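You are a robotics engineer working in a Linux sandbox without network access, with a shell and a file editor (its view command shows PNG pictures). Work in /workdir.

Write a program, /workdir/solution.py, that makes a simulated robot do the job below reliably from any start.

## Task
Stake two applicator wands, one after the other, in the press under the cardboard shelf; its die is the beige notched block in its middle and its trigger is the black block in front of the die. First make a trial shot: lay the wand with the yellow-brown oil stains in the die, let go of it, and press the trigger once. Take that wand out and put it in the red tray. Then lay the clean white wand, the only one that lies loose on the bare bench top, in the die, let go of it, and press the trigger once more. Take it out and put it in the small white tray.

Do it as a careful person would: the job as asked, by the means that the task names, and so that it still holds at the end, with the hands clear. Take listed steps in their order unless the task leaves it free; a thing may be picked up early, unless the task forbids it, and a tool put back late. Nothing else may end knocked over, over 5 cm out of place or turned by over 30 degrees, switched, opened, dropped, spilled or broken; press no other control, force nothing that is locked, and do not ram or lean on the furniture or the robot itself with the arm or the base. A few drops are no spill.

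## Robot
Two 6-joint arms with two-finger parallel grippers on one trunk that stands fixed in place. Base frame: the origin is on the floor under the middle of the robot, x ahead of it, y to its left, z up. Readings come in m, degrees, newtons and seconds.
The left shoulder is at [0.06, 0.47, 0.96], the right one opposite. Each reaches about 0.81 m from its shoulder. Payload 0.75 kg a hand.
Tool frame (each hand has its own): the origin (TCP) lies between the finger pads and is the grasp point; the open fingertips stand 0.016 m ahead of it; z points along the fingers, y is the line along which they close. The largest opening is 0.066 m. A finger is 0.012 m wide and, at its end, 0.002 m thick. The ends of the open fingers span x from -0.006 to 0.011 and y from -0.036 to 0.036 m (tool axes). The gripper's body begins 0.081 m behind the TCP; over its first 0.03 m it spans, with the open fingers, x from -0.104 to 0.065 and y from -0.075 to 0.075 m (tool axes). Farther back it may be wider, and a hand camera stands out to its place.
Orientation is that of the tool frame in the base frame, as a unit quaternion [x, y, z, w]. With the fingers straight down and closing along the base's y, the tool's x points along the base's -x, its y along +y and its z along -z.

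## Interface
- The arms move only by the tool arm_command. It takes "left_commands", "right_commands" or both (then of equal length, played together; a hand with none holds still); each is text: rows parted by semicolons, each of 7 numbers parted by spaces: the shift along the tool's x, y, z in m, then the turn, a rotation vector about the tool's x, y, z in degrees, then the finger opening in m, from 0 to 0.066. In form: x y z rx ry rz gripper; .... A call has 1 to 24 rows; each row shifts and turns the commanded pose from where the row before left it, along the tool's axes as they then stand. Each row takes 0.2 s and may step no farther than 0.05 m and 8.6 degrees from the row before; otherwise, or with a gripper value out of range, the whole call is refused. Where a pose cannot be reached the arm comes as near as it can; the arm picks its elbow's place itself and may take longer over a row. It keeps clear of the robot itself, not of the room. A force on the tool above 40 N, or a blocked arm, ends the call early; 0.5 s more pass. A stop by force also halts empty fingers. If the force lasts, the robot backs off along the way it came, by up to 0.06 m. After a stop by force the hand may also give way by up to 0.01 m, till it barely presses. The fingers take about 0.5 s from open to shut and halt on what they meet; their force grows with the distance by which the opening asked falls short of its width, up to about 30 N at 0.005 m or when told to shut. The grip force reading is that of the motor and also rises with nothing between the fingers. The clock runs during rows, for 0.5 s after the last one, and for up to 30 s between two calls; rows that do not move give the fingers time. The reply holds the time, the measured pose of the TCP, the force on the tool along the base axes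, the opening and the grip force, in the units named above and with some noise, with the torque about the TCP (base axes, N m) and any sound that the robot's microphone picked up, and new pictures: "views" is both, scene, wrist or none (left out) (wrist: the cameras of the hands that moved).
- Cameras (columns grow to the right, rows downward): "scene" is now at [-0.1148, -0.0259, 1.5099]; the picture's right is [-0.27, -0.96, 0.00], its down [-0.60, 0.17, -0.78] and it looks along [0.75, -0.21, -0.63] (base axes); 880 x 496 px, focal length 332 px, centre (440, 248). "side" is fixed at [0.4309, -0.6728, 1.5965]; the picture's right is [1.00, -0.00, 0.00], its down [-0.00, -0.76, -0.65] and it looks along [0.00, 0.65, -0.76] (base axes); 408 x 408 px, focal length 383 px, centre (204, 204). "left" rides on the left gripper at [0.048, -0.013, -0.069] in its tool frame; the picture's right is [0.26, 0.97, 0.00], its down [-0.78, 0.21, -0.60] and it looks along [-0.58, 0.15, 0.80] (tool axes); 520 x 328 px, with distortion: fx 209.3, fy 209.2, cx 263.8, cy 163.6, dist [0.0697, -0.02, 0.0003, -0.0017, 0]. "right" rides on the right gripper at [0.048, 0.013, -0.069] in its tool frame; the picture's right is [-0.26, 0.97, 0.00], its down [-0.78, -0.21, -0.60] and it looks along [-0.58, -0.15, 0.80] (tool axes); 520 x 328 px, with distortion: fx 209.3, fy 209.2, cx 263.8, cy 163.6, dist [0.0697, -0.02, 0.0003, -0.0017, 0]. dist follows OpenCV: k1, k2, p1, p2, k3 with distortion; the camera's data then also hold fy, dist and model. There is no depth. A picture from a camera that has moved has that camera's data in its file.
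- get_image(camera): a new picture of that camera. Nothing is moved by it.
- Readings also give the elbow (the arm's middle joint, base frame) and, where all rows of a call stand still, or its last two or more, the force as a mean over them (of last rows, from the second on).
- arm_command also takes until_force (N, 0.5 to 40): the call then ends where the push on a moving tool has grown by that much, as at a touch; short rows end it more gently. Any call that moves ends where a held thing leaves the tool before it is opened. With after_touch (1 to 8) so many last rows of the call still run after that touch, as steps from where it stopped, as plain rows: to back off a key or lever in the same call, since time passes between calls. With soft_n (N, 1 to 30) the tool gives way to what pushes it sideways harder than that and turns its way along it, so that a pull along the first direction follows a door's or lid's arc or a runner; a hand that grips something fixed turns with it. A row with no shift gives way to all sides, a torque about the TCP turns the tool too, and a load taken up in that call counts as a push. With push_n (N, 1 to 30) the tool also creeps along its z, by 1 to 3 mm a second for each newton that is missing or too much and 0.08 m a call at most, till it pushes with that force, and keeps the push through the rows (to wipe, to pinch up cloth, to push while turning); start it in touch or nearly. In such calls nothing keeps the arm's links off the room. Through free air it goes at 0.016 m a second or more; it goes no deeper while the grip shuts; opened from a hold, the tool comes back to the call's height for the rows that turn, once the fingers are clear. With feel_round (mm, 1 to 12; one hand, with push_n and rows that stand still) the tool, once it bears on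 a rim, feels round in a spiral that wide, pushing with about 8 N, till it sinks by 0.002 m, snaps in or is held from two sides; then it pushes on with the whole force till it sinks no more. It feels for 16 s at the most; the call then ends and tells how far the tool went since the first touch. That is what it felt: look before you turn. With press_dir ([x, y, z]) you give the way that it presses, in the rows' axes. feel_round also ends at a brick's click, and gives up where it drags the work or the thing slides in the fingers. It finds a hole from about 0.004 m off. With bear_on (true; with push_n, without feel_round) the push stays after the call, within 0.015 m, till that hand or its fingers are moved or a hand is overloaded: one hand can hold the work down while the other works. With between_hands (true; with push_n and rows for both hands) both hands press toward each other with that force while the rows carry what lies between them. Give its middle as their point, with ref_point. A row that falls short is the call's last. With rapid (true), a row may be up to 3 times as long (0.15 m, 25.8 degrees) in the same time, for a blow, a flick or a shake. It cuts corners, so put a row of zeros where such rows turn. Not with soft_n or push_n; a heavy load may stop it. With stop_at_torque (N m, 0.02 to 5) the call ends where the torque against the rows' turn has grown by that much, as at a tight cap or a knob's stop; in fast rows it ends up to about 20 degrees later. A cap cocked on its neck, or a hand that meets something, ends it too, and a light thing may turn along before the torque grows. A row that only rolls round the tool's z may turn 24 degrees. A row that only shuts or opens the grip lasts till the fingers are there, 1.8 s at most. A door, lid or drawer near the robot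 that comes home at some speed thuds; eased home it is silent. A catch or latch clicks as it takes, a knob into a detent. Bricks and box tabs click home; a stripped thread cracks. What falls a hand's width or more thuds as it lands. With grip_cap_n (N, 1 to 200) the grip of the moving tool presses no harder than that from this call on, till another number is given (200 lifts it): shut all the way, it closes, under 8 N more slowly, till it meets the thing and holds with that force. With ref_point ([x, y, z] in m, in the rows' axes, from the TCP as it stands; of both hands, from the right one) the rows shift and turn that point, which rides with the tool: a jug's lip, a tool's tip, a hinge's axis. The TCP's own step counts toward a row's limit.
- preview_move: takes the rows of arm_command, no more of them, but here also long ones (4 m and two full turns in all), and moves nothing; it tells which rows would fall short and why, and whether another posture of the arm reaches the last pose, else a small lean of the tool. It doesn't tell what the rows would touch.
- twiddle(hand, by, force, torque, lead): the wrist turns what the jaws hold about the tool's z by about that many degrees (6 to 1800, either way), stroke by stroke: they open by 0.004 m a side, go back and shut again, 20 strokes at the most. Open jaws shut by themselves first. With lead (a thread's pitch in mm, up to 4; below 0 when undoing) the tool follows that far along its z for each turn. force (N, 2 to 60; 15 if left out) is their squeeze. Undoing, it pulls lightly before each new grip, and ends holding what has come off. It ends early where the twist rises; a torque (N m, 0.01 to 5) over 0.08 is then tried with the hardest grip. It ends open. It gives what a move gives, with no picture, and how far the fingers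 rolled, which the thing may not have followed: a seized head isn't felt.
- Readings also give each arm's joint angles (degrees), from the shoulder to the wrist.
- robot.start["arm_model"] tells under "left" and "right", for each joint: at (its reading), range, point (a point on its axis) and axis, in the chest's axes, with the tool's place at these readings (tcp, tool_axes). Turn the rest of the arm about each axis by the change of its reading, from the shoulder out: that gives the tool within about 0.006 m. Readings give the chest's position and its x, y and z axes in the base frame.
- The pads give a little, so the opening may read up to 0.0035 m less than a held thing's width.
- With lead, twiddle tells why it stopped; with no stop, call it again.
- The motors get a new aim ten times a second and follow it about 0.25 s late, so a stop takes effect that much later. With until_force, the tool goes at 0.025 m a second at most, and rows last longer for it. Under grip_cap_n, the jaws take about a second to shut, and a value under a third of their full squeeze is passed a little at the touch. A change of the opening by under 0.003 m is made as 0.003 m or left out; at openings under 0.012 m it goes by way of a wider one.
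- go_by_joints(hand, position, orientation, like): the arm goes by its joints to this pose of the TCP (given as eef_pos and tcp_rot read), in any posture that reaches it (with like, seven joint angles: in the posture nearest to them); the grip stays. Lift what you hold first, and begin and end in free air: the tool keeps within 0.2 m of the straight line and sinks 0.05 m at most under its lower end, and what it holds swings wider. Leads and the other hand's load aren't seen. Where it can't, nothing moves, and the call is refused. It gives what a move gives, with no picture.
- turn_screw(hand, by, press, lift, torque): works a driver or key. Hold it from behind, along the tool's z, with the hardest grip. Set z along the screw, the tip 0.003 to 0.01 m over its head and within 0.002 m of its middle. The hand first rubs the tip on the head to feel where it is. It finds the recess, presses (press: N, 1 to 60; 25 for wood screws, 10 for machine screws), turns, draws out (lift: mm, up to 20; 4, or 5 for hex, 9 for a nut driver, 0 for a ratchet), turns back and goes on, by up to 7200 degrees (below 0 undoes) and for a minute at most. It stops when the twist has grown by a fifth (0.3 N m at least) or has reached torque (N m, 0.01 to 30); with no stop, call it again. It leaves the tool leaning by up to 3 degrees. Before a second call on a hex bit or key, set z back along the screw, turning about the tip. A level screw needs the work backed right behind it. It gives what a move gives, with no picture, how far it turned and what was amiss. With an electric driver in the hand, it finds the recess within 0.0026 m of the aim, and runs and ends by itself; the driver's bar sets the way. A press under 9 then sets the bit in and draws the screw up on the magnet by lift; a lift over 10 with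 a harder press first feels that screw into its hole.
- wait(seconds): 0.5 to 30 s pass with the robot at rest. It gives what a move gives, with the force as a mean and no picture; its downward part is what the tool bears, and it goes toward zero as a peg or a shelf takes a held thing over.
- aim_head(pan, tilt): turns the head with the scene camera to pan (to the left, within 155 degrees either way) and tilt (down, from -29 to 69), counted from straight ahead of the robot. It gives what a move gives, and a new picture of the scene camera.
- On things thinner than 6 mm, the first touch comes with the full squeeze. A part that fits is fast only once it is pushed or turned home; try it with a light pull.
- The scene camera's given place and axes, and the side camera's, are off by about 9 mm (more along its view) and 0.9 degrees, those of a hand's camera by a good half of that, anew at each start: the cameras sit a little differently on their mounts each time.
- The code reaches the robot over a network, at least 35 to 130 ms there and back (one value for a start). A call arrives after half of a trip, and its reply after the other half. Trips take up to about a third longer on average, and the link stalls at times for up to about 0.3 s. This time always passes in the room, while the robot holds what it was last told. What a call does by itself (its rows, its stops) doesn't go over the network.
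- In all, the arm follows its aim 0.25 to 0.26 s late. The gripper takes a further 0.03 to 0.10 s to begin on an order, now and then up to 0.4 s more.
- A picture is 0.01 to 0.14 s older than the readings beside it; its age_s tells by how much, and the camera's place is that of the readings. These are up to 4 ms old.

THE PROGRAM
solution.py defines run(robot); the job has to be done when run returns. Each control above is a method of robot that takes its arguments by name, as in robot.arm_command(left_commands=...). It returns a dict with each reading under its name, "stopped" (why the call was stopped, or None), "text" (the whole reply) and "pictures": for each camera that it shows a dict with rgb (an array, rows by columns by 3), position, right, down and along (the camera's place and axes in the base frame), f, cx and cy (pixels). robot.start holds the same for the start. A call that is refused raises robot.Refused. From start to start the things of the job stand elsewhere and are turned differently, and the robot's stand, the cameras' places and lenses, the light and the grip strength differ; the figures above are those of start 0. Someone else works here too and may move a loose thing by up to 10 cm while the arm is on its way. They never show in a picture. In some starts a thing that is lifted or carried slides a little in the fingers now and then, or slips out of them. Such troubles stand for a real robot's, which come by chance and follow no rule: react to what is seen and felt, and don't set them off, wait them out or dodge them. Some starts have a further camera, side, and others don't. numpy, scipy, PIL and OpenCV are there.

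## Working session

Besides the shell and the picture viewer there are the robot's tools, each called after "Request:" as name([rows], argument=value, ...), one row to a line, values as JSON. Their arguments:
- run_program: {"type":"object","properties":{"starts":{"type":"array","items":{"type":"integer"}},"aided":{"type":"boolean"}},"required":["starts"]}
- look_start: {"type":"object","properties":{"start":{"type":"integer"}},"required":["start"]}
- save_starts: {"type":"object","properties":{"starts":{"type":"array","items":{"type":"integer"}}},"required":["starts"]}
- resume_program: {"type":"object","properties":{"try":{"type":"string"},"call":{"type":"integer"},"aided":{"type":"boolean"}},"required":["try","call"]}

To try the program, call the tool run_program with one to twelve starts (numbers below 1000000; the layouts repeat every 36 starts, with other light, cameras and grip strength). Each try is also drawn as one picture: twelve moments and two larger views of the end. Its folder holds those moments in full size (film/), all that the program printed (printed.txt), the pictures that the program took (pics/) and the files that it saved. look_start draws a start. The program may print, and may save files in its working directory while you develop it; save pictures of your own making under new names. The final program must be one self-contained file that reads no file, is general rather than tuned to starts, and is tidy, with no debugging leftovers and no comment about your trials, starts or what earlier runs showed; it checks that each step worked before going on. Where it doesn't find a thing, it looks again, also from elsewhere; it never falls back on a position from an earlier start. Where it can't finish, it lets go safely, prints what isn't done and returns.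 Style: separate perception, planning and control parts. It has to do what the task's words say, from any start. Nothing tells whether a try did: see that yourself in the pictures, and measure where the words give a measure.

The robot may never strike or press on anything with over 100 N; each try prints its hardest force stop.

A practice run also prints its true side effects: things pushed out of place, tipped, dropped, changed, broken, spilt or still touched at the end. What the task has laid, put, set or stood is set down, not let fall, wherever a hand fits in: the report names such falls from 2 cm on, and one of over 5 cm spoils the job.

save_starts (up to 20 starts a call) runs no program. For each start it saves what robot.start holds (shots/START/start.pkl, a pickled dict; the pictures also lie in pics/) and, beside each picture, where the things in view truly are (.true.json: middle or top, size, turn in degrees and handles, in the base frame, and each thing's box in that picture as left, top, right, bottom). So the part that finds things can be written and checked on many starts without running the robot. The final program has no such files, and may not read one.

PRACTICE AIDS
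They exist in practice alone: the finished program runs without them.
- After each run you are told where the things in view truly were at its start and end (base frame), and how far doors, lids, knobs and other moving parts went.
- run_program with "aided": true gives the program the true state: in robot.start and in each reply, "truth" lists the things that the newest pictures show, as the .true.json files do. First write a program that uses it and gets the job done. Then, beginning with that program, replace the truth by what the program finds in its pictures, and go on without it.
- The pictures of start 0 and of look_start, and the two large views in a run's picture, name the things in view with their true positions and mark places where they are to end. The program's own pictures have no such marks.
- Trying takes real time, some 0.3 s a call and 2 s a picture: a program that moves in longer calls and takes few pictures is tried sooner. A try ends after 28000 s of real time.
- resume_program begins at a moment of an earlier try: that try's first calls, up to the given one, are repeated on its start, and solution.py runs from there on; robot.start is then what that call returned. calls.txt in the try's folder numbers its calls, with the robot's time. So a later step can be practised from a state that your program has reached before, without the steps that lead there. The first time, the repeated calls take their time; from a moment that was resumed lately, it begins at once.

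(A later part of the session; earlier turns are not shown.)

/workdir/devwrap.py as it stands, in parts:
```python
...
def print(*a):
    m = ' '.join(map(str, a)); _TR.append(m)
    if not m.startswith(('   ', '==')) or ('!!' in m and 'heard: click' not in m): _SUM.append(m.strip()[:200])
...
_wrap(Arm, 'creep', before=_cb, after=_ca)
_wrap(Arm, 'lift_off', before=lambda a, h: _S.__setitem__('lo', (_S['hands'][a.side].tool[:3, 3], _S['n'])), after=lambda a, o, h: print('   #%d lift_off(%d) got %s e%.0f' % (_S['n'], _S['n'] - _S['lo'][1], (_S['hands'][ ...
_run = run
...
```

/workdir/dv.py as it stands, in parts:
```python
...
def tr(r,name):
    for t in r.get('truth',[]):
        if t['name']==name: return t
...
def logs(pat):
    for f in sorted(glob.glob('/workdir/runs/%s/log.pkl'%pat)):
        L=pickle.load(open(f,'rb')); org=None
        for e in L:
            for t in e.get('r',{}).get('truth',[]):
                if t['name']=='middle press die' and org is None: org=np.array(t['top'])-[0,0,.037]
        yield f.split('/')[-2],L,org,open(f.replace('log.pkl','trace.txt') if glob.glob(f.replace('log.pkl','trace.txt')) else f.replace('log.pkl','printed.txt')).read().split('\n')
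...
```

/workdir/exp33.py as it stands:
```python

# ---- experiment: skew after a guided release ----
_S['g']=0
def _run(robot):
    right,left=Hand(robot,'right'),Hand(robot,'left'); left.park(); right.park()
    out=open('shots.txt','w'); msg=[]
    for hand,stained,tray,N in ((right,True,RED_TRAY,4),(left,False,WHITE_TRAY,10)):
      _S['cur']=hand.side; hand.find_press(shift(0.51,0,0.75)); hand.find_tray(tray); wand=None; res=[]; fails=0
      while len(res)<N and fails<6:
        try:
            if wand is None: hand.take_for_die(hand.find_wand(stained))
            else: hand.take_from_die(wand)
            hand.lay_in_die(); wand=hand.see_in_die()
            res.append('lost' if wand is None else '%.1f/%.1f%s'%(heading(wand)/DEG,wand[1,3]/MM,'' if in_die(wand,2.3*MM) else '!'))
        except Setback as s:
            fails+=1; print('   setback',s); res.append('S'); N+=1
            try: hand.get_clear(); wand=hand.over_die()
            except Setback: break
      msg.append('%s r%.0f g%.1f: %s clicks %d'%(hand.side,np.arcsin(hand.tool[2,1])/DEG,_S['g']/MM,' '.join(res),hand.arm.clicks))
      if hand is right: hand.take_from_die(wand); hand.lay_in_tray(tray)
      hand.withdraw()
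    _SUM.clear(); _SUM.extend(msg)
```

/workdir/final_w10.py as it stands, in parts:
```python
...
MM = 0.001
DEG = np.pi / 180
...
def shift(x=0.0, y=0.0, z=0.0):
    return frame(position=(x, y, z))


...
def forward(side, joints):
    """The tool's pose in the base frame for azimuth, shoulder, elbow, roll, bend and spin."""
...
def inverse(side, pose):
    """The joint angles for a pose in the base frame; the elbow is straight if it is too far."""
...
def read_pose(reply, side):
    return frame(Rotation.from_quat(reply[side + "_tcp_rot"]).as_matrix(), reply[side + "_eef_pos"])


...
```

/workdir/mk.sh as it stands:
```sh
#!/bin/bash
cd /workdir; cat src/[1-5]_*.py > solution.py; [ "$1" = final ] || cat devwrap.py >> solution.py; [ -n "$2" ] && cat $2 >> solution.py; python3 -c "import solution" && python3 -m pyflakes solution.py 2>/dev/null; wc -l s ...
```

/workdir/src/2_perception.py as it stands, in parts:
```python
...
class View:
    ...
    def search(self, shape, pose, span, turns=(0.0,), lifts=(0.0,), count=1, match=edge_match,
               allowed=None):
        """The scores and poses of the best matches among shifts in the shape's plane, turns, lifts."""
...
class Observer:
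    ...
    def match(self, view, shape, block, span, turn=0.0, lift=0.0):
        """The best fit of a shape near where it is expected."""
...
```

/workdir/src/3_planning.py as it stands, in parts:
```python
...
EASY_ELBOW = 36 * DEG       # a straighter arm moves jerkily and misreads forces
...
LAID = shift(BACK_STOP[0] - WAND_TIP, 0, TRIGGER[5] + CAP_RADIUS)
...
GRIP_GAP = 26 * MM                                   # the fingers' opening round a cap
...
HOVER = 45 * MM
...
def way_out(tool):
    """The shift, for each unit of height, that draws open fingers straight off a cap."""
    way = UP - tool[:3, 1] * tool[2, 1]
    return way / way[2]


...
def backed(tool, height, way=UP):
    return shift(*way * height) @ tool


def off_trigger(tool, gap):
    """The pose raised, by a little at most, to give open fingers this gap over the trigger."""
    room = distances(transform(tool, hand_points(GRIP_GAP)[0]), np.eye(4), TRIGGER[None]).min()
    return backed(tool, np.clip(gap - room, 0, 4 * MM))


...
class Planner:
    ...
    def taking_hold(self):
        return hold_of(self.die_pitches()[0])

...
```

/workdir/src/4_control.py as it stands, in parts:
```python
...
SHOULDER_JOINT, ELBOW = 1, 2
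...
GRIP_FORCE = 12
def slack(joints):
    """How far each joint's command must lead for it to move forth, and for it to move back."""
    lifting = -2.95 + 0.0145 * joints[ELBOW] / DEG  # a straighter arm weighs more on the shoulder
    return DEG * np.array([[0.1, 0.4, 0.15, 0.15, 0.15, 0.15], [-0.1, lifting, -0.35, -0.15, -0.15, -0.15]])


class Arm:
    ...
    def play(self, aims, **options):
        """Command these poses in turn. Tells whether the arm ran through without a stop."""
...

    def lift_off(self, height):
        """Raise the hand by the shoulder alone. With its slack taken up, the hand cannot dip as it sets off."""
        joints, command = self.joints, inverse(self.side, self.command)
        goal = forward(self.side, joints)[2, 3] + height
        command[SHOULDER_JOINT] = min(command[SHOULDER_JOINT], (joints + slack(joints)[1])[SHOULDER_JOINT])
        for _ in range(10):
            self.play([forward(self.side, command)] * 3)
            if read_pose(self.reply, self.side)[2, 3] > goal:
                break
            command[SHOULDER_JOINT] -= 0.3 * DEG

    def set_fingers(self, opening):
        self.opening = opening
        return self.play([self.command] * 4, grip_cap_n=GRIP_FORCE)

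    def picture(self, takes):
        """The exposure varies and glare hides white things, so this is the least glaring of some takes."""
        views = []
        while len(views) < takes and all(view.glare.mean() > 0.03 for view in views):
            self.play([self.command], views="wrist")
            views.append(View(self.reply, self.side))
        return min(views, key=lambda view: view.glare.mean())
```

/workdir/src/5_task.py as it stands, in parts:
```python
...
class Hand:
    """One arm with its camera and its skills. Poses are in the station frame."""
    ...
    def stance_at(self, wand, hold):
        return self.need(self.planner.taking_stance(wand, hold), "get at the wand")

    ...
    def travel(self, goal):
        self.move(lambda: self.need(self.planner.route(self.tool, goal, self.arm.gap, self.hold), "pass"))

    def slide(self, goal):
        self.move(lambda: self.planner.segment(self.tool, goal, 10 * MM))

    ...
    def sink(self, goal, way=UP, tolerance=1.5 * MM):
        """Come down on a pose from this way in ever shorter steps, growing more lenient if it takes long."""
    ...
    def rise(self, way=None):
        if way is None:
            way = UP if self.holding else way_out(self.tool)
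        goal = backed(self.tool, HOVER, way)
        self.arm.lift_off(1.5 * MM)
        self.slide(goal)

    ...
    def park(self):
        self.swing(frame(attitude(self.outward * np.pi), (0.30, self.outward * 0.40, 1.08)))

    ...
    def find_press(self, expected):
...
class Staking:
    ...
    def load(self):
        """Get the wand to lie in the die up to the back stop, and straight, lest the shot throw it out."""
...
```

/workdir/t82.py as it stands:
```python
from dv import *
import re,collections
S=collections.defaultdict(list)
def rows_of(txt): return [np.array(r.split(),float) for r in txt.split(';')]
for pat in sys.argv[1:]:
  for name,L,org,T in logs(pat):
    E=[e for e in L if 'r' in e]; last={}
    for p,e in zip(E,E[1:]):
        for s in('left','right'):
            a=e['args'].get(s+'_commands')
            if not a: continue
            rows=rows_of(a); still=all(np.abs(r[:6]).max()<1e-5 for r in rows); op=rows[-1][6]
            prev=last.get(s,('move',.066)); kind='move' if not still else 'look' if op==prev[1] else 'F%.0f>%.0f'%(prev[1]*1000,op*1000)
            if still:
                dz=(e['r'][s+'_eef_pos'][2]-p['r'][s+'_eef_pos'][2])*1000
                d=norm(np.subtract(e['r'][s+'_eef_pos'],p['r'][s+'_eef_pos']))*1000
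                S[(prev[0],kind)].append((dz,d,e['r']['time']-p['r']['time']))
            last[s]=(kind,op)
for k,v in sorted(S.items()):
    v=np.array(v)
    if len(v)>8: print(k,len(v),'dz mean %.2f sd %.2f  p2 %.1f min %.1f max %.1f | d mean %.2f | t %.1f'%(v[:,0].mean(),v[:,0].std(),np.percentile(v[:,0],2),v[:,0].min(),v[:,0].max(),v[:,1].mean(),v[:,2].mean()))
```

Request:
run_program(starts=[60012,60015], aided=true)

```text
start 60012: the program ran to its end; ended at 395 s after 300 calls; force stops 0; side effects: none; picture: runs/045_start60012/film.png
truly, at the start (base frame, m): oil-stained wand middle [0.465, -0.347, 0.759], turned 0.0 degrees; middle press die top [0.485, -0.043, 0.787], turned -90.0 degrees; middle press trigger middle [0.474, -0.055, 0.785], slid to -0.0 (shut 0.0, open 0.003); reject tray middle [0.594, -0.346, 0.767], turned 159.0 degrees; applicator wand middle [0.495, 0.266, 0.759], turned -71.0 degrees; weighing tray middle [0.6, 0.335, 0.76], turned 0.0 degrees; staking pin middle [0.511, -0.122, 0.796], slid to -0.0 (shut 0.0, open 0.006); flocked tip middle [0.461, 0.255, 0.759], turned -71.0 degrees; masking tape roll middle [0.604, 0.208, 0.803], turned -20.0 degrees; wide tape roll middle [0.603, 0.206, 0.772], turned -70.0 degrees; square bottle cap middle [0.485, 0.377, 0.763], turned -42.0 degrees; wand stem middle [0.696, 0.119, 0.905], turned 128.0 degrees; wand stem middle [0.708, 0.069, 0.905], turned 118.0 degrees; wand stem middle [0.694, 0.095, 0.905], turned -72.0 degrees; wand stem middle [0.696, 0.002, 0.905], turned 146.0 degrees; wand stem middle [0.721, 0.001, 0.905], turned 178.0 degrees
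truly, at the end (base frame, m): oil-stained wand middle [0.486, -0.041, 0.796], turned 85.0 degrees; middle press die top [0.485, -0.043, 0.787], turned -90.0 degrees; middle press trigger middle [0.474, -0.055, 0.785], slid to -0.0 (shut 0.0, open 0.003); reject tray middle [0.594, -0.346, 0.767], turned 159.0 degrees; applicator wand middle [0.495, 0.266, 0.759], turned -71.0 degrees; weighing tray middle [0.6, 0.335, 0.76], turned 0.0 degrees; flocked tip middle [0.521, -0.044, 0.796], turned 85.0 degrees; staking pin middle [0.511, 0.011, 0.796], slid to -0.0 (shut 0.0, open 0.006); staking pin middle [0.511, -0.122, 0.796], slid to -0.0 (shut 0.0, open 0.006); wand stem middle [0.696, 0.002, 0.905], turned 146.0 degrees; wand stem middle [0.708, 0.069, 0.905], turned 118.0 degrees; wand stem middle [0.721, 0.001, 0.905], turned 178.0 degrees; wand stem middle [0.696, 0.119, 0.905], turned 128.0 degrees; cardboard sheet middle [0.737, -0.008, 0.878], turned -90.0 degrees; cardboard sheet middle [0.737, -0.01, 0.885], turned -91.0 degrees; cardboard sheet middle [0.737, -0.012, 0.892], turned -90.0 degrees
truly, parts that move: middle press trigger slides from 0 (shut) to 3 (open) mm: -0 at the start, -0 to 2 on the way, -0 at the end; staking pin slides from 0 (shut) to 6 (open) mm: -0 at the start, -0 to 5 on the way, -0 at the end; fan head turns from 0 (shut) to 45 (open) degrees: -0 at the start, -0 to -0 on the way, -0 at the end; fan rotor turns from 0 (shut) to 360 (open) degrees: 0 at the start, 0 to 0 on the way, 0 at the end; middle press air lever turns from 90 (shut) to 0 (open) degrees: 0 at the start, 0 to 0 on the way, 0 at the end
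cap1 t2.0 gap17.9 f2.8 gap17.9 tr0.0: 0.0/-0.0 0.0/-0.0 0.0/0.0 0.2/0.2 0.4/0.4 0.6/0.5 0.6/0.6 0.9/0.9 | up 3.1 wz 799.0 | cap2 t1.9 gap17.9 f2.7 gap17.9 tr0.2: 0.0/0.3 0.1/0.4 0.2/0.5 0.4/0.6 0.5/0.8 0.6/0.9 0.8/1.1 1.0/0.9 | up 4.6 wz 800.0 | cap3 t2.0 gap18.1 f2.6 gap17.9 tr0.2: 0.0/0.2 0.4/0.5 0.6/0.7 0.9/0.9 1.2/1.3 1.4/1.5 1.8/1.9 3.1/1.9 | up 0.5 wz 798.0 | cap12 t1.8 gap17.3 f10.4 gap17.3 tr-0.0: 0.0/0.0 0.1/0.1 0.2/0.1 0.4/0.3 0.5/0.4 0.7/0.6 1.1/0.9 1.4/1.2 | up 2.4 wz 799.0 | cap1 t2.0 gap18.1 f1.4 gap18.1 tr-0.0: 0.0/-0.0 0.5/0.4 0.4/0.5 1.4/1.2 1.5/1.3 1.7/1.5 2.1/1.8 2.3/2.0 | up -0.0 wz 797.0 | cap2 t1.9 gap18.1 f2.6 gap18.1 tr0.0: 0.1/0.1 0.3/0.3 0.5/0.6 0.9/1.1 1.2/1.4 1.7/1.6 2.1/1.7 2.1/1.7 | up 0.4 wz 798.0 | calls 300 cpu 36

start 60015: the program ran to its end; ended at 434 s after 322 calls; force stops 0; side effects: none; picture: runs/045_start60015/film.png
truly, at the start (base frame, m): oil-stained wand middle [0.515, -0.297, 0.759], turned 0.0 degrees; middle press die top [0.535, 0.007, 0.787], turned -90.0 degrees; middle press trigger middle [0.524, -0.005, 0.785], slid to -0.0 (shut 0.0, open 0.003); reject tray middle [0.656, -0.408, 0.767], turned 82.0 degrees; applicator wand middle [0.545, 0.316, 0.759], turned -71.0 degrees; weighing tray middle [0.65, 0.385, 0.76], turned 0.0 degrees; staking pin middle [0.561, -0.072, 0.796], slid to -0.0 (shut 0.0, open 0.006); staking pin middle [0.561, 0.061, 0.796], slid to -0.0 (shut 0.0, open 0.006); flocked tip middle [0.515, -0.332, 0.759], turned 0.0 degrees; flocked tip middle [0.511, 0.305, 0.759], turned -71.0 degrees; masking tape roll middle [0.654, 0.258, 0.803], turned -20.0 degrees; wand stem middle [0.746, 0.169, 0.905], turned 128.0 degrees; wand stem middle [0.758,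 0.119, 0.905], turned 118.0 degrees; wand stem middle [0.746, 0.052, 0.905], turned 146.0 degrees; wide tape roll middle [0.653, 0.256, 0.772], turned -70.0 degrees; wand stem middle [0.744, 0.145, 0.905], turned -72.0 degrees
truly, at the end (base frame, m): oil-stained wand middle [0.537, 0.009, 0.796], turned 85.0 degrees; middle press die top [0.535, 0.007, 0.787], turned -90.0 degrees; middle press trigger middle [0.524, -0.005, 0.785], slid to -0.0 (shut 0.0, open 0.003); reject tray middle [0.656, -0.408, 0.767], turned 82.0 degrees; applicator wand middle [0.545, 0.316, 0.759], turned -71.0 degrees; weighing tray middle [0.65, 0.385, 0.76], turned 0.0 degrees; flocked tip middle [0.572, 0.006, 0.796], turned 87.0 degrees; staking pin middle [0.561, 0.061, 0.796], slid to -0.0 (shut 0.0, open 0.006); staking pin middle [0.561, -0.072, 0.796], slid to -0.0 (shut 0.0, open 0.006); wand stem middle [0.746, 0.052, 0.905], turned 146.0 degrees; wand stem middle [0.758, 0.119, 0.905], turned 118.0 degrees; wand stem middle [0.771, 0.051, 0.905], turned 178.0 degrees; wand stem middle [0.746, 0.169, 0.905], turned 128.0 degrees; cardboard sheet middle [0.787, 0.042, 0.878], turned -90.0 degrees; cardboard sheet middle [0.787, 0.04, 0.885], turned -91.0 degrees; cardboard sheet middle [0.787, 0.038, 0.892], turned -90.0 degrees
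truly, parts that move: middle press trigger slides from 0 (shut) to 3 (open) mm: -0 at the start, -0 to 2.3 on the way, -0 at the end; staking pin slides from 0 (shut) to 6 (open) mm: -0 at the start, -0 to 5.2 on the way, -0 at the end; fan head turns from 0 (shut) to 45 (open) degrees: -0 at the start, -0 to -0 on the way, -0 at the end; fan rotor turns from 0 (shut) to 360 (open) degrees: 0 at the start, 0 to 0 on the way, 0 at the end; middle press air lever turns from 90 (shut) to 0 (open) degrees: 0 at the start, 0 to 0 on the way, 0 at the end
cap1 t1.9 gap17.9 f2.9 gap17.9 tr-0.0: 0.2/0.2 0.2/0.2 0.5/0.9 0.8/1.2 0.8/1.2 2.2/1.7 | up 1.0 wz 798.0 | cap2 t1.9 gap17.9 f3.7 gap17.9 tr0.5: 0.2/0.7 0.4/0.9 0.6/1.1 0.7/1.1 1.0/1.1 1.2/1.2 1.4/1.2 1.5/1.2 | up 0.7 wz 797.0 | cap3 t2.0 gap18.2 f4.7 gap18.2 tr0.0: 0.3/0.3 0.7/0.7 0.9/0.9 1.5/1.5 1.6/1.7 1.9/2.0 2.2/2.2 2.5/2.3 | up 0.4 wz 797.0 | cap12 t1.7 gap17.4 f10.2 gap17.4 tr-0.0: 0.1/0.1 0.3/0.2 0.5/0.4 0.7/0.6 0.9/0.8 1.2/1.1 1.6/1.5 1.9/1.7 | up 0.3 wz 797.0 | cap1 t2.4 gap17.9 f3.1 gap17.9 tr-0.0: 0.2/0.1 0.1/0.1 0.2/0.1 0.8/0.8 1.5/1.4 1.7/1.6 2.7/1.9 | up 3.0 wz 799.0 | cap2 t1.9 gap17.9 f3.0 gap17.9 tr-0.0: 0.2/0.1 0.4/0.3 0.4/0.2 0.6/0.4 0.6/0.6 0.8/0.8 1.0/1.1 1.5/1.3 | up 0.5 wz 797.0 | calls 322 cpu 41
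```

```bash
cd /workdir && python - <<'E'
from dv import *
for name,L,org,T in logs('045*'):
    E=[e for e in L if 'r' in e]; out=[]
    for e in E:
        t=tr(e['r'],'middle press trigger'); c='click' in e['r']['text']
        if 'grip_cap_n' in e.get('args',{}) and e['r']['right_opening']<.019: out.append('\n cap%s:'%e['args']['grip_cap_n'])
        if t and t['now']>.0009 or c: out.append('%s%s(%.1f)'%('%.1f'%(t['now']*1000) if t else '-','C'*c,e['r']['right_grip_force']))
    print(name,*out)
E
```

```text
045_start60012 
 cap12: 
 cap12: 
 cap1: 
 cap2: 1.0(2.5) 1.1(2.6) 1.2(2.7) 
 cap3: 1.1(2.6) 1.3(2.3) 1.4(2.6) 1.5(2.9) 1.8(2.8) 1.9C(2.4) 2.0(3.2) 1.9(2.5) 
 cap12: 1.1(10.0) 1.2(10.6) 
 cap1: 1.2(2.0) 1.2(1.6) 1.2(1.6) 1.3(1.9) 1.4(1.7) 1.5(1.9) 1.7(2.0) 1.8(2.1) 1.9C(1.7) 2.0(2.1) 
 cap12: 
 cap2: 1.0(2.8) 1.1(2.6) 1.4(2.7) 1.4(2.1) 1.5(2.4) 1.6(2.1) 1.6(2.5) 1.7(2.7) 1.6(2.4) 1.7(2.4) -0.0C(2.4)
045_start60015 
 cap12: 
 cap12: 
 cap1: 1.1(3.0) 1.2(2.9) 1.2(2.6) 1.2(3.2) 1.7C(3.0) 1.7(3.0) 1.2(2.9) 
 cap2: 1.0(3.5) 1.1(3.6) 1.2(3.6) 1.1(3.9) 1.2(3.1) 1.1(3.0) 1.2(2.6) 1.2(2.8) 1.2(2.8) 1.2(3.1) 1.0(3.6) 1.2(2.6) 
 cap3: 1.5(4.1) 1.5(4.0) 1.7(3.8) 1.7(4.2) 2.0C(3.8) 2.0(4.3) 2.0(4.4) 2.2(4.0) 2.2(4.1) 2.3(4.0) 1.9(4.3) 1.2(3.6) 
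 cap12: 1.1(10.8) 1.3(11.3) 1.5(10.7) 1.6(10.7) 1.7(10.8) 1.9C(11.1) 1.6(10.4) 1.4(11.5) 1.0(11.1) 
 cap1: 1.3(2.5) 1.4(2.3) 1.5(2.5) 1.6(2.4) 2.0C(2.8) 1.9(2.0) 1.5(2.1) 
 cap2: 1.1(3.3) 1.2(3.4) 1.3(3.4) 1.1(3.7)
```

```bash
cd /workdir && cat > exp36.py <<'E'

# ---- experiment: what the elbow does as the shoulder takes up its slack ----
def _run(robot):
    right,left=Hand(robot,'right'),Hand(robot,'left'); left.park(); right.park(); hand=left; arm=hand.arm; R=[]
    _S['cur']=hand.side; hand.find_press(shift(0.51,0,0.75)); rng=np.random.default_rng(1)
    hold=hand.planner.taking_hold(); base=off_trigger(hand.stance_at(LAID,hold),3*MM); hand.travel(backed(base,HOVER,way_out(base)))
    J=lambda:np.r_[np.array(arm.reply['left_joint angles'])[[1,3,5]],arm.reply['left_eef_pos'][2]*1000,arm.reply['left_contact_force'][1]]
    for k in range(96):
      try:
        v=k%4; tool=shift(rng.uniform(-1,1)*MM,rng.uniform(-3,0)*MM,4*MM)@base
        hand.set_fingers(GRIP_GAP); hand.slide(backed(tool,23*MM,way_out(tool)))
        for height,tol in((10*MM,2*MM),(0,1.5*MM)): hand.sink(backed(tool,height,way_out(tool)),way_out(tool),tol)
        arm.play([arm.command]); a=J()
        if k//4%2: hand.set_fingers(17*MM)
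        else: arm.play([arm.command]*8)
        b=J(); joints,start=arm.joints,inverse('left',arm.command); command=start.copy(); command[1]=min(command[1],(joints+slack(joints)[1])[1])
        if v==0: arm.play([forward('left',command)]*3)
        if v==1: arm.play([forward('left',start+(command-start)*s) for s in np.linspace(0,1,11)[1:]])
        if v==2: command[2]-=0.6*DEG; arm.play([forward('left',command)]*3)
        if v==3: start[2]-=0.6*DEG; arm.play([forward('left',start)]*3)
        R.append(np.r_[v,k//4%2,a,b,J()]); hand.rise()
      except Setback as s: hand.rise()
    np.save('R.npy',np.array(R)); _SUM.clear()
E
./mk.sh dev exp36.py
```

```text
1692 solution.py
```

Request:
run_program(starts=[60025])

```text
start 60025: the program ran to its end; ended at 1641 s after 1156 calls; force stops 0; side effects: none; picture: runs/046_start60025/film.png
truly, at the start (base frame, m): oil-stained wand middle [0.515, -0.397, 0.759], turned 0.0 degrees; middle press die top [0.535, -0.093, 0.787], turned -90.0 degrees; middle press trigger middle [0.524, -0.105, 0.785], slid to -0.0 (shut 0.0, open 0.003); reject tray middle [0.627, -0.394, 0.767], turned -1.0 degrees; applicator wand middle [0.545, 0.216, 0.759], turned -71.0 degrees; weighing tray middle [0.65, 0.285, 0.76], turned 0.0 degrees; staking pin middle [0.561, -0.172, 0.796], slid to -0.0 (shut 0.0, open 0.006); flocked tip middle [0.511, 0.205, 0.759], turned -71.0 degrees; masking tape roll middle [0.654, 0.158, 0.803], turned -20.0 degrees; square bottle cap middle [0.535, 0.327, 0.763], turned -42.0 degrees; wide tape roll middle [0.653, 0.156, 0.772], turned -70.0 degrees; wand stem middle [0.746, 0.069, 0.905], turned 128.0 degrees; wand stem middle [0.746, -0.048, 0.905], turned 146.0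 degrees; wand stem middle [0.758, 0.019, 0.905], turned 118.0 degrees; wand stem middle [0.744, 0.045, 0.905], turned -72.0 degrees; wand stem middle [0.771, -0.049, 0.905], turned 178.0 degrees
truly, at the end (base frame, m): oil-stained wand middle [0.515, -0.397, 0.759], turned 0.0 degrees; middle press die top [0.535, -0.093, 0.787], turned -90.0 degrees; middle press trigger middle [0.524, -0.105, 0.785], slid to -0.0 (shut 0.0, open 0.003); reject tray middle [0.627, -0.394, 0.767], turned -1.0 degrees; applicator wand middle [0.545, 0.216, 0.759], turned -71.0 degrees; weighing tray middle [0.65, 0.285, 0.76], turned 0.0 degrees; staking pin middle [0.561, -0.039, 0.796], slid to -0.0 (shut 0.0, open 0.006); staking pin middle [0.561, -0.172, 0.796], slid to -0.0 (shut 0.0, open 0.006); wand stem middle [0.746, -0.048, 0.905], turned 146.0 degrees; wand stem middle [0.758, 0.019, 0.905], turned 118.0 degrees; wand stem middle [0.746, 0.069, 0.905], turned 128.0 degrees; wand stem middle [0.771, -0.049, 0.905], turned 178.0 degrees; masking tape roll middle [0.654, 0.158, 0.803], turned -20.0 degrees; wand stem middle [0.744, 0.045, 0.905], turned -72.0 degrees; plastic bag middle [0.781, -0.039, 0.912]; wide tape roll middle [0.653, 0.156, 0.772], turned -70.0 degrees
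truly, parts that move: middle press trigger slides from 0 (shut) to 3 (open) mm: -0 at the start, -0 to -0 on the way, -0 at the end; staking pin slides from 0 (shut) to 6 (open) mm: -0 at the start, -0 to -0 on the way, -0 at the end; fan head turns from 0 (shut) to 45 (open) degrees: -0 at the start, -0 to -0 on the way, -0 at the end; fan rotor turns from 0 (shut) to 360 (open) degrees: 0 at the start, 0 to 0 on the way, 0 at the end
calls 1156 cpu 15
```

```bash
cd /workdir && python - <<'E'
import numpy as np
np.set_printoptions(precision=2,suppress=True,linewidth=190)
R=np.load('runs/046_start60025/R.npy'); print(R.shape,'elbow',R[:,3].mean())
for f in(0,1):
    Q=R[R[:,1]==f]; d=Q[:,7:11]-Q[:,2:6]; print('fingers' if f else 'idle8','mean',d.mean(0),'sd',d.std(0),'min',d.min(0),'|F| before',np.abs(Q[:,6]).mean(),'after',np.abs(Q[:,11]).mean())
for v,n in enumerate(('step','ramp','step+elbow','elbow only')):
    Q=R[R[:,0]==v]; d=Q[:,12:16]-Q[:,7:11]; print(n,'mean',d.mean(0),'sd',d.std(0)); print('   el',np.sort(d[:,1]).round(1)); print('   wr',np.sort(d[:,2]).round(1)); print('   dz',np.sort(d[:,3]).round(1))
E
```

```text
(96, 17) elbow 41.875
idle8 mean [ 0.04 -0.1   0.02  0.1 ] sd [0.05 0.04 0.05 0.18] min [ 0.  -0.2 -0.1 -0.4] |F| before 21.483333333333334 after 18.172916666666666
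fingers mean [ 0.15 -0.29  0.18 -0.29] sd [0.14 0.35 0.43 0.69] min [ 0.  -1.  -0.8 -2. ] |F| before 20.491666666666667 after 13.302083333333334
step mean [-0.5  -0.16  0.16  7.2 ] sd [0.35 0.31 0.18 3.22]
   el [-0.7 -0.7 -0.6 -0.5 -0.4 -0.4 -0.4 -0.3 -0.3 -0.3 -0.2 -0.2 -0.1  0.   0.   0.   0.   0.   0.   0.   0.1  0.2  0.5  0.5]
   wr [-0.2 -0.1 -0.1 -0.1  0.   0.   0.   0.   0.1  0.2  0.2  0.2  0.2  0.2  0.2  0.3  0.3  0.3  0.3  0.3  0.3  0.3  0.4  0.5]
   dz [ 2.   2.4  3.6  3.8  4.4  4.8  5.   5.   5.7  6.5  7.1  7.2  7.3  7.9  7.9  8.1  8.2  8.2  8.6  8.7  9.9 11.4 12.5 16.5]
ramp mean [-0.45 -0.27  0.24  7.2 ] sd [0.23 0.36 0.34 3.24]
   el [-0.9 -0.9 -0.8 -0.7 -0.7 -0.5 -0.4 -0.4 -0.4 -0.4 -0.3 -0.2 -0.2 -0.2 -0.2 -0.2 -0.1 -0.1 -0.1  0.   0.   0.3  0.4  0.5]
   wr [-0.6 -0.3 -0.3 -0.1  0.   0.   0.   0.1  0.1  0.1  0.2  0.3  0.3  0.3  0.4  0.4  0.4  0.4  0.6  0.6  0.7  0.7  0.7  0.7]
   dz [ 2.5  2.9  3.5  3.8  4.1  4.4  4.9  4.9  5.5  5.9  6.   6.   6.7  7.4  7.4  7.8  8.2  9.5 10.  10.4 12.  12.6 12.6 13.8]
step+elbow mean [-0.48 -0.64  0.1  10.56] sd [0.35 0.61 0.37 3.24]
   el [-2.1 -1.6 -1.4 -1.4 -1.  -1.  -1.  -0.9 -0.9 -0.8 -0.8 -0.7 -0.6 -0.5 -0.4 -0.4 -0.3 -0.2  0.   0.   0.   0.   0.1  0.6]
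   wr [-1.  -0.5 -0.2 -0.2 -0.1  0.   0.   0.   0.   0.   0.   0.1  0.1  0.1  0.2  0.2  0.2  0.3  0.3  0.4  0.5  0.6  0.6  0.9]
   dz [ 6.1  6.1  6.8  6.8  7.1  7.3  8.1  8.2  8.5  9.7  9.9  9.9 10.1 10.6 10.6 11.4 12.9 13.  13.1 14.1 14.6 15.9 16.2 16.5]
elbow only mean [ 0.08 -0.55  0.14  2.88] sd [0.09 0.32 0.21 1.51]
   el [-1.3 -1.2 -0.8 -0.8 -0.8 -0.8 -0.7 -0.7 -0.7 -0.6 -0.6 -0.6 -0.6 -0.5 -0.5 -0.4 -0.3 -0.3 -0.3 -0.2 -0.2 -0.1 -0.1  0. ]
   wr [-0.4 -0.1 -0.1  0.   0.   0.   0.   0.   0.   0.1  0.1  0.1  0.2  0.2  0.2  0.2  0.2  0.3  0.3  0.3  0.3  0.4  0.4  0.7]
   dz [0.  0.1 0.2 1.  1.6 1.7 1.7 2.  2.5 2.7 2.8 3.  3.6 3.6 3.7 3.7 3.7 3.8 4.1 4.3 4.5 4.6 4.9 5.2]
```

```bash
cd /workdir && cat > exp37.py <<'E'

# ---- experiment: which kind of finger order shakes the arm ----
def _run(robot):
    right,left=Hand(robot,'right'),Hand(robot,'left'); left.park(); right.park(); hand=right; arm=hand.arm; R=[]
    _S['cur']=hand.side; hand.find_press(shift(0.51,0,0.75)); rng=np.random.default_rng(1)
    hold=hand.planner.taking_hold(); base=off_trigger(hand.stance_at(LAID,hold),3*MM); hand.travel(backed(base,HOVER,way_out(base)))
    J=lambda:np.r_[np.array(arm.reply['right_joint angles'])[[1,3,5]],arm.reply['right_eef_pos'][2]*1000,arm.reply['time']]
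    for k in range(100):
      try:
        v=k%5; tool=shift(rng.uniform(-1,1)*MM,rng.uniform(-1,1)*MM,4*MM)@base
        arm.opening=20*MM if v==3 else GRIP_GAP; arm.play([arm.command]*4,grip_cap_n=200 if v in(0,4) else 12); hand.slide(backed(tool,23*MM,way_out(tool)))
        for height,tol in((10*MM,2*MM),(0,1.5*MM)): hand.sink(backed(tool,height,way_out(tool)),way_out(tool),tol)
        arm.play([arm.command]); a=J(); arm.opening=16*MM
        if v==0: arm.play([arm.command]*4)
        if v in(1,3): arm.play([arm.command]*4,grip_cap_n=12)
        if v==2: arm.play([arm.command]*4)
        if v==4: arm.play([arm.command]*1)
        b=J(); start=inverse('right',arm.command); start[2]-=0.6*DEG; arm.play([forward('right',start)]*2)
        R.append(np.r_[v,a,b,J()]); hand.rise()
      except Setback as s: hand.rise()
    np.save('R.npy',np.array(R)); _SUM.clear()
E
./mk.sh dev exp37.py
```

```text
1690 solution.py
```

Request:
run_program(starts=[60014], aided=true)

```text
start 60014: the program ran to its end; ended at 1607 s after 1316 calls; force stops 0; side effects: none; picture: runs/047_start60014/film.png
truly, at the start (base frame, m): oil-stained wand middle [0.515, -0.347, 0.759], turned 0.0 degrees; middle press die top [0.535, -0.043, 0.787], turned -90.0 degrees; middle press trigger middle [0.524, -0.055, 0.785], slid to -0.0 (shut 0.0, open 0.003); reject tray middle [0.647, -0.484, 0.767], turned 63.0 degrees; applicator wand middle [0.544, 0.266, 0.759], turned -71.0 degrees; weighing tray middle [0.65, 0.335, 0.76], turned 0.0 degrees; flocked tip middle [0.511, 0.255, 0.759], turned -71.0 degrees; staking pin middle [0.561, -0.122, 0.796], slid to -0.0 (shut 0.0, open 0.006); masking tape roll middle [0.654, 0.208, 0.803], turned -20.0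 degrees; square bottle cap middle [0.535, 0.377, 0.763], turned -42.0 degrees; wide tape roll middle [0.653, 0.206, 0.772], turned -70.0 degrees; wand stem middle [0.746, 0.119, 0.905], turned 128.0 degrees; wand stem middle [0.758, 0.07, 0.905], turned 118.0 degrees; wand stem middle [0.744, 0.095, 0.905], turned -72.0 degrees; wand stem middle [0.746, 0.002, 0.905], turned 146.0 degrees
truly, at the end (base frame, m): oil-stained wand middle [0.515, -0.347, 0.759], turned 0.0 degrees; middle press die top [0.535, -0.043, 0.787], turned -90.0 degrees; middle press trigger middle [0.524, -0.055, 0.785], slid to -0.0 (shut 0.0, open 0.003); reject tray middle [0.647, -0.484, 0.767], turned 63.0 degrees; applicator wand middle [0.544, 0.266, 0.759], turned -71.0 degrees; weighing tray middle [0.65, 0.335, 0.76], turned 0.0 degrees; staking pin middle [0.561, 0.011, 0.796], slid to -0.0 (shut 0.0, open 0.006); staking pin middle [0.561, -0.122, 0.796], slid to -0.0 (shut 0.0, open 0.006); wand stem middle [0.746, 0.002, 0.905], turned 146.0 degrees; wand stem middle [0.758, 0.07, 0.905], turned 118.0 degrees; wand stem middle [0.771, 0.001, 0.905], turned 178.0 degrees; wand stem middle [0.746, 0.119, 0.905], turned 128.0 degrees; cardboard sheet middle [0.787, -0.008, 0.878], turned -90.0 degrees; cardboard sheet middle [0.787, -0.01, 0.885], turned -90.0 degrees; cardboard sheet middle [0.787, -0.012, 0.892], turned -90.0 degrees; plastic bag middle [0.781, 0.011, 0.912]
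truly, parts that move: middle press trigger slides from 0 (shut) to 3 (open) mm: -0 at the start, -0 to -0 on the way, -0 at the end; staking pin slides from 0 (shut) to 6 (open) mm: -0 at the start, -0 to -0 on the way, -0 at the end; fan head turns from 0 (shut) to 45 (open) degrees: -0 at the start, -0 to -0 on the way, -0 at the end; fan rotor turns from 0 (shut) to 360 (open) degrees: 0 at the start, 0 to 0 on the way, 0 at the end
calls 1316 cpu 13
```

```bash
cd /workdir && python - <<'E'
import numpy as np
np.set_printoptions(precision=2,suppress=True,linewidth=190)
R=np.load('runs/047_start60014/R.npy'); print(R.shape,'elbow',R[:,2].mean())
for v,n in enumerate(('nocap 4rows','cap given','cap standing','cap from 20','nocap 1row')):
    Q=R[R[:,0]==v]; d=Q[:,6:11]-Q[:,1:6]; print(n,'mean',d.mean(0),'sd',d.std(0)); print('   dz',np.sort(d[:,3]).round(1))
d=R[:,11:16]-R[:,6:11]; print('elbow only',d.mean(0),d.std(0),np.sort(d[:,3])[:12])
E
```

```text
(100, 16) elbow 61.129
nocap 4rows mean [ 0.08  0.04 -0.03 -0.86  1.5 ] sd [0.1  0.17 0.22 0.87 0.1 ]
   dz [-3.2 -2.8 -2.  -1.4 -1.3 -1.  -1.  -0.9 -0.8 -0.5 -0.4 -0.4 -0.4 -0.3 -0.3 -0.2 -0.2 -0.2 -0.1  0.1]
cap given mean [ 0.04 -0.01 -0.04 -0.5   1.71] sd [0.07 0.09 0.16 0.74 0.14]
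   dz [-2.4 -1.6 -1.5 -1.5 -1.2 -0.7 -0.4 -0.4 -0.3 -0.3 -0.3 -0.2 -0.2 -0.1 -0.1  0.   0.2  0.3  0.3  0.4]
cap standing mean [ 0.05  0.   -0.02 -0.63  1.75] sd [0.07 0.09 0.19 0.64 0.12]
   dz [-1.7 -1.5 -1.5 -1.3 -1.2 -1.1 -0.9 -0.8 -0.7 -0.6 -0.6 -0.4 -0.3 -0.3 -0.3 -0.2 -0.2 -0.1  0.1  1.1]
cap from 20 mean [ 0.04  0.02 -0.01 -0.44  1.45] sd [0.07 0.1  0.26 0.69 0.1 ]
   dz [-2.  -1.7 -1.3 -1.2 -1.1 -0.6 -0.5 -0.4 -0.4 -0.3 -0.3 -0.3 -0.2 -0.2 -0.1  0.   0.1  0.3  0.6  0.7]
nocap 1row mean [ 0.01  0.03 -0.11 -0.19  0.9 ] sd [0.04 0.07 0.21 0.35 0.08]
   dz [-1.2 -0.4 -0.3 -0.3 -0.3 -0.3 -0.3 -0.2 -0.2 -0.2 -0.2 -0.2 -0.2 -0.2 -0.1 -0.1 -0.1  0.   0.   0.9]
elbow only [ 0.06 -0.41  0.11  1.54  0.95] [0.09 0.29 0.21 1.07 0.05] [-0.3 -0.2  0.   0.1  0.2  0.2  0.2  0.2  0.2  0.2  0.3  0.3]
```

```bash
cd /workdir && python - <<'E'
p='src/4_control.py'; s=open(p).read()
old=s[s.index("    def lift_off"):s.index("    def picture")]
new='''    def lift_off(self, height, elbow_first=False):
        """Raise the hand by the shoulder alone. With its slack taken up, the hand cannot dip as it sets off.

        A nearly straight arm jitters while the shoulder is still stuck; the elbow can lift the hand a little before.
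        """
        joints, command = self.joints, inverse(self.side, self.command)
        goal = forward(self.side, joints)[2, 3] + height
        if elbow_first:
            command[ELBOW] -= 0.7 * DEG
            self.play([forward(self.side, command)])
        command[SHOULDER_JOINT] = min(command[SHOULDER_JOINT], (joints + slack(joints)[1])[SHOULDER_JOINT])
        for _ in range(10):
            self.play([forward(self.side, command)] * 3)
            if read_pose(self.reply, self.side)[2, 3] > goal:
                break
            command[SHOULDER_JOINT] -= 0.3 * DEG

    def set_fingers(self, opening):
        """The arm jitters through all rows of a call that moves the fingers, so they get their time in another."""
        self.opening = opening
        return self.play([self.command], grip_cap_n=GRIP_FORCE) and self.play([self.command] * 2)

'''
s=s.replace(old,new); open(p,'w').write(s)
p='src/5_task.py'; s=open(p).read()
s=s.replace("        self.arm.lift_off(1.5 * MM)\n","        self.arm.lift_off(1.5 * MM, elbow_first=self.holding and self.arm.joints[ELBOW] < EASY_ELBOW + 4 * DEG)\n")
open(p,'w').write(s)
E
sed -i 's/((right,True,RED_TRAY,4),(left,False,WHITE_TRAY,10))/((right,True,RED_TRAY,7),(left,False,WHITE_TRAY,12))/' exp33.py; ./mk.sh dev exp33.py
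```

```text
1698 solution.py
```

Request:
run_program(starts=[60025,60043], aided=true)

```text
start 60025: the program ran to its end; ended at 74 s after 32 calls; force stops 0; side effects: stained wand is still touched; picture: runs/048_start60025/film.png
truly, at the start (base frame, m): oil-stained wand middle [0.515, -0.397, 0.759], turned 0.0 degrees; middle press die top [0.535, -0.093, 0.787], turned -90.0 degrees; middle press trigger middle [0.524, -0.105, 0.785], slid to -0.0 (shut 0.0, open 0.003); reject tray middle [0.627, -0.394, 0.767], turned -1.0 degrees; applicator wand middle [0.545, 0.216, 0.759], turned -71.0 degrees; weighing tray middle [0.65, 0.285, 0.76], turned 0.0 degrees; staking pin middle [0.561, -0.172, 0.796], slid to -0.0 (shut 0.0, open 0.006); flocked tip middle [0.511, 0.205, 0.759], turned -71.0 degrees; masking tape roll middle [0.654, 0.158, 0.803], turned -20.0 degrees; square bottle cap middle [0.535, 0.327, 0.763], turned -42.0 degrees; wide tape roll middle [0.653, 0.156, 0.772], turned -70.0 degrees; wand stem middle [0.746, 0.069, 0.905], turned 128.0 degrees; wand stem middle [0.746, -0.048, 0.905], turned 146.0 degrees; wand stem middle [0.758, 0.019, 0.905], turned 118.0 degrees; wand stem middle [0.744, 0.045, 0.905], turned -72.0 degrees; wand stem middle [0.771, -0.049, 0.905], turned 178.0 degrees
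truly, at the end (base frame, m): oil-stained wand middle [0.514, -0.397, 0.759], turned 2.0 degrees; middle press die top [0.535, -0.093, 0.787], turned -90.0 degrees; middle press trigger middle [0.524, -0.105, 0.785], slid to -0.0 (shut 0.0, open 0.003); reject tray middle [0.627, -0.394, 0.767], turned -1.0 degrees; applicator wand middle [0.545, 0.216, 0.759], turned -71.0 degrees; weighing tray middle [0.65, 0.285, 0.76], turned 0.0 degrees; flocked tip middle [0.515, -0.432, 0.759], turned 2.0 degrees; middle press air lever middle [0.786, -0.418, 0.794], turned to 0.0 degrees (shut 90.0, open 0.0); finished wand middle [0.53, -0.148, 0.463], turned 121.0 degrees; fan head middle [0.592, 0.522, 0.878], turned to -0.0 degrees (shut 0.0, open 45.0); fan rotor middle [0.592, 0.528, 0.88], turned to 0.0 degrees (shut 0.0, open 360.0); finished wand middle [0.447, -0.135, 0.463], turned -111.0 degrees; finished wand middle [0.494, -0.148, 0.463], turned -39.0 degrees; finished wand middle [0.429, -0.158, 0.463], turned 57.0 degrees; finished wand middle [0.545, -0.129, 0.463], turned -63.0 degrees; finished wand middle [0.481, -0.113, 0.463], turned 97.0 degrees
truly, parts that move: middle press trigger slides from 0 (shut) to 3 (open) mm: -0 at the start, -0 to -0 on the way, -0 at the end; staking pin slides from 0 (shut) to 6 (open) mm: -0 at the start, -0 to -0 on the way, -0 at the end; fan head turns from 0 (shut) to 45 (open) degrees: -0 at the start, -0 to -0 on the way, -0 at the end; fan rotor turns from 0 (shut) to 360 (open) degrees: 0 at the start, 0 to 0 on the way, 0 at the end; middle press air lever turns from 90 (shut) to 0 (open) degrees: 0 at the start, 0 to 0 on the way, 0 at the end
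, in take_for_die
    self.take_loose(wand, hold)
    ~~~~~~~~~~~~~~~^^^^^^^^^^^^
  File "solution.py", line 1625, in g
    out = f(self, *a, **k)
  File "solution.py", line 1373, in take_loose
    se | calls 32 cpu 18

start 60043: the program ran to its end; ended at 72 s after 31 calls; force stops 0; side effects: stained wand is still touched; picture: runs/048_start60043/film.png
truly, at the start (base frame, m): oil-stained wand middle [0.515, -0.397, 0.759], turned 0.0 degrees; middle press die top [0.535, -0.093, 0.787], turned -90.0 degrees; middle press trigger middle [0.524, -0.105, 0.785], slid to -0.0 (shut 0.0, open 0.003); reject tray middle [0.644, -0.401, 0.767], turned 146.0 degrees; applicator wand middle [0.545, 0.216, 0.759], turned -71.0 degrees; weighing tray middle [0.65, 0.285, 0.76], turned 0.0 degrees; staking pin middle [0.561, -0.172, 0.796], slid to -0.0 (shut 0.0, open 0.006); flocked tip middle [0.511, 0.205, 0.759], turned -71.0 degrees; masking tape roll middle [0.654, 0.158, 0.803], turned -20.0 degrees; square bottle cap middle [0.535, 0.327, 0.763], turned -42.0 degrees; wide tape roll middle [0.653, 0.156, 0.772], turned -70.0 degrees; wand stem middle [0.746, 0.069, 0.905], turned 128.0 degrees; wand stem middle [0.746, -0.048, 0.905], turned 146.0 degrees; wand stem middle [0.758, 0.019, 0.905], turned 118.0 degrees; wand stem middle [0.744, 0.045, 0.905], turned -72.0 degrees
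truly, at the end (base frame, m): oil-stained wand middle [0.514, -0.398, 0.759], turned 3.0 degrees; middle press die top [0.535, -0.093, 0.787], turned -90.0 degrees; middle press trigger middle [0.524, -0.105, 0.785], slid to -0.0 (shut 0.0, open 0.003); reject tray middle [0.644, -0.401, 0.767], turned 146.0 degrees; applicator wand middle [0.545, 0.216, 0.759], turned -71.0 degrees; weighing tray middle [0.65, 0.285, 0.76], turned 0.0 degrees; flocked tip middle [0.515, -0.433, 0.758], turned 3.0 degrees; middle press air lever middle [0.786, -0.418, 0.794], turned to 0.0 degrees (shut 90.0, open 0.0); finished wand middle [0.53, -0.148, 0.463], turned 121.0 degrees; fan head middle [0.592, 0.522, 0.878], turned to -0.0 degrees (shut 0.0, open 45.0); fan rotor middle [0.592, 0.528, 0.88], turned to 0.0 degrees (shut 0.0, open 360.0); finished wand middle [0.447, -0.135, 0.463], turned -111.0 degrees; finished wand middle [0.494, -0.148, 0.463], turned -39.0 degrees; finished wand middle [0.429, -0.158, 0.463], turned 57.0 degrees; finished wand middle [0.545, -0.129, 0.463], turned -63.0 degrees; finished wand middle [0.481, -0.113, 0.463], turned 97.0 degrees
truly, parts that move: middle press trigger slides from 0 (shut) to 3 (open) mm: -0 at the start, -0 to -0 on the way, -0 at the end; staking pin slides from 0 (shut) to 6 (open) mm: -0 at the start, -0 to -0 on the way, -0 at the end; fan head turns from 0 (shut) to 45 (open) degrees: -0 at the start, -0 to -0 on the way, -0 at the end; fan rotor turns from 0 (shut) to 360 (open) degrees: 0 at the start, 0 to 0 on the way, 0 at the end; middle press air lever turns from 90 (shut) to 0 (open) degrees: 0 at the start, 0 to 0 on the way, 0 at the end
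, in take_for_die
    self.take_loose(wand, hold)
    ~~~~~~~~~~~~~~~^^^^^^^^^^^^
  File "solution.py", line 1625, in g
    out = f(self, *a, **k)
  File "solution.py", line 1373, in take_loose
    se | calls 31 cpu 18
```

```bash
cd /workdir && cat > t84.py <<'E'
from dv import *
import re
for pat in sys.argv[1:]:
  for name,L,org,T in logs(pat):
    E={e['n']:e for e in L if 'r' in e}; sec=None; print(name,'intool y z | gap | dz per call from closing | trig per call')
    for i,l in enumerate(T):
        if l.startswith('=='): sec=l
        m=re.match(r'\s+#(\d+) fingers -> ([\d.]+)',l)
        if m and 'take_from_die' in sec:
            n=int(m.group(1))-1; s=sec.split()[1]
            Z=lambda k:E[k]['r'][s+'_eef_pos'][2]*1000
            tg=lambda k:(tr(E[k]['r'],'middle press trigger') or {'now':np.nan})['now']*1000
            it=[x for x in T[i-3:i] if 'intool' in x]; it=np.array(re.search(r'intool \[(.*?)\]',it[-1]).group(1).split(),float) if it else np.full(3,np.nan)
            print(' %s %d %4.1f %4.1f | %.1f %s |'%(s[0],n,it[1],it[2],E[n]['r'][s+'_opening']*1000,m.group(2)),*['%4.1f'%(Z(k)-Z(k-1)) for k in range(n,n+4)],'|',*['%.1f'%abs(tg(k)) for k in range(n,n+4)],'CLICK'*any('click' in E[k]['r']['text'] for k in range(n,n+5)))
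E
python t84.py "048*"; python t82.py "048*"
```

```text
048_start60025 intool y z | gap | dz per call from closing | trig per call
048_start60043 intool y z | gap | dz per call from closing | trig per call
('move', 'look') 20 dz mean -0.00 sd 0.22  p2 -0.3 min -0.3 max 0.5 | d mean 0.31 | t 0.8
```

```bash
cd /workdir && tail -4 runs/048_start60025/trace.txt; sed -i "s/_wrap(Arm, 'lift_off', before=lambda a, h: /_wrap(Arm, 'lift_off', before=lambda a, h, **k: /; s/after=lambda a, o, h: print('   #%d lift_off/after=lambda a, o, h, **k: print('   #%d lift_off/" devwrap.py; ./mk.sh dev exp33.py
```

```text
               ~~~~~~^^^^^^^^^^^^^^^
TypeError: <lambda>() got an unexpected keyword argument 'elbow_first'

calls 32 cpu 18
1698 solution.py
```

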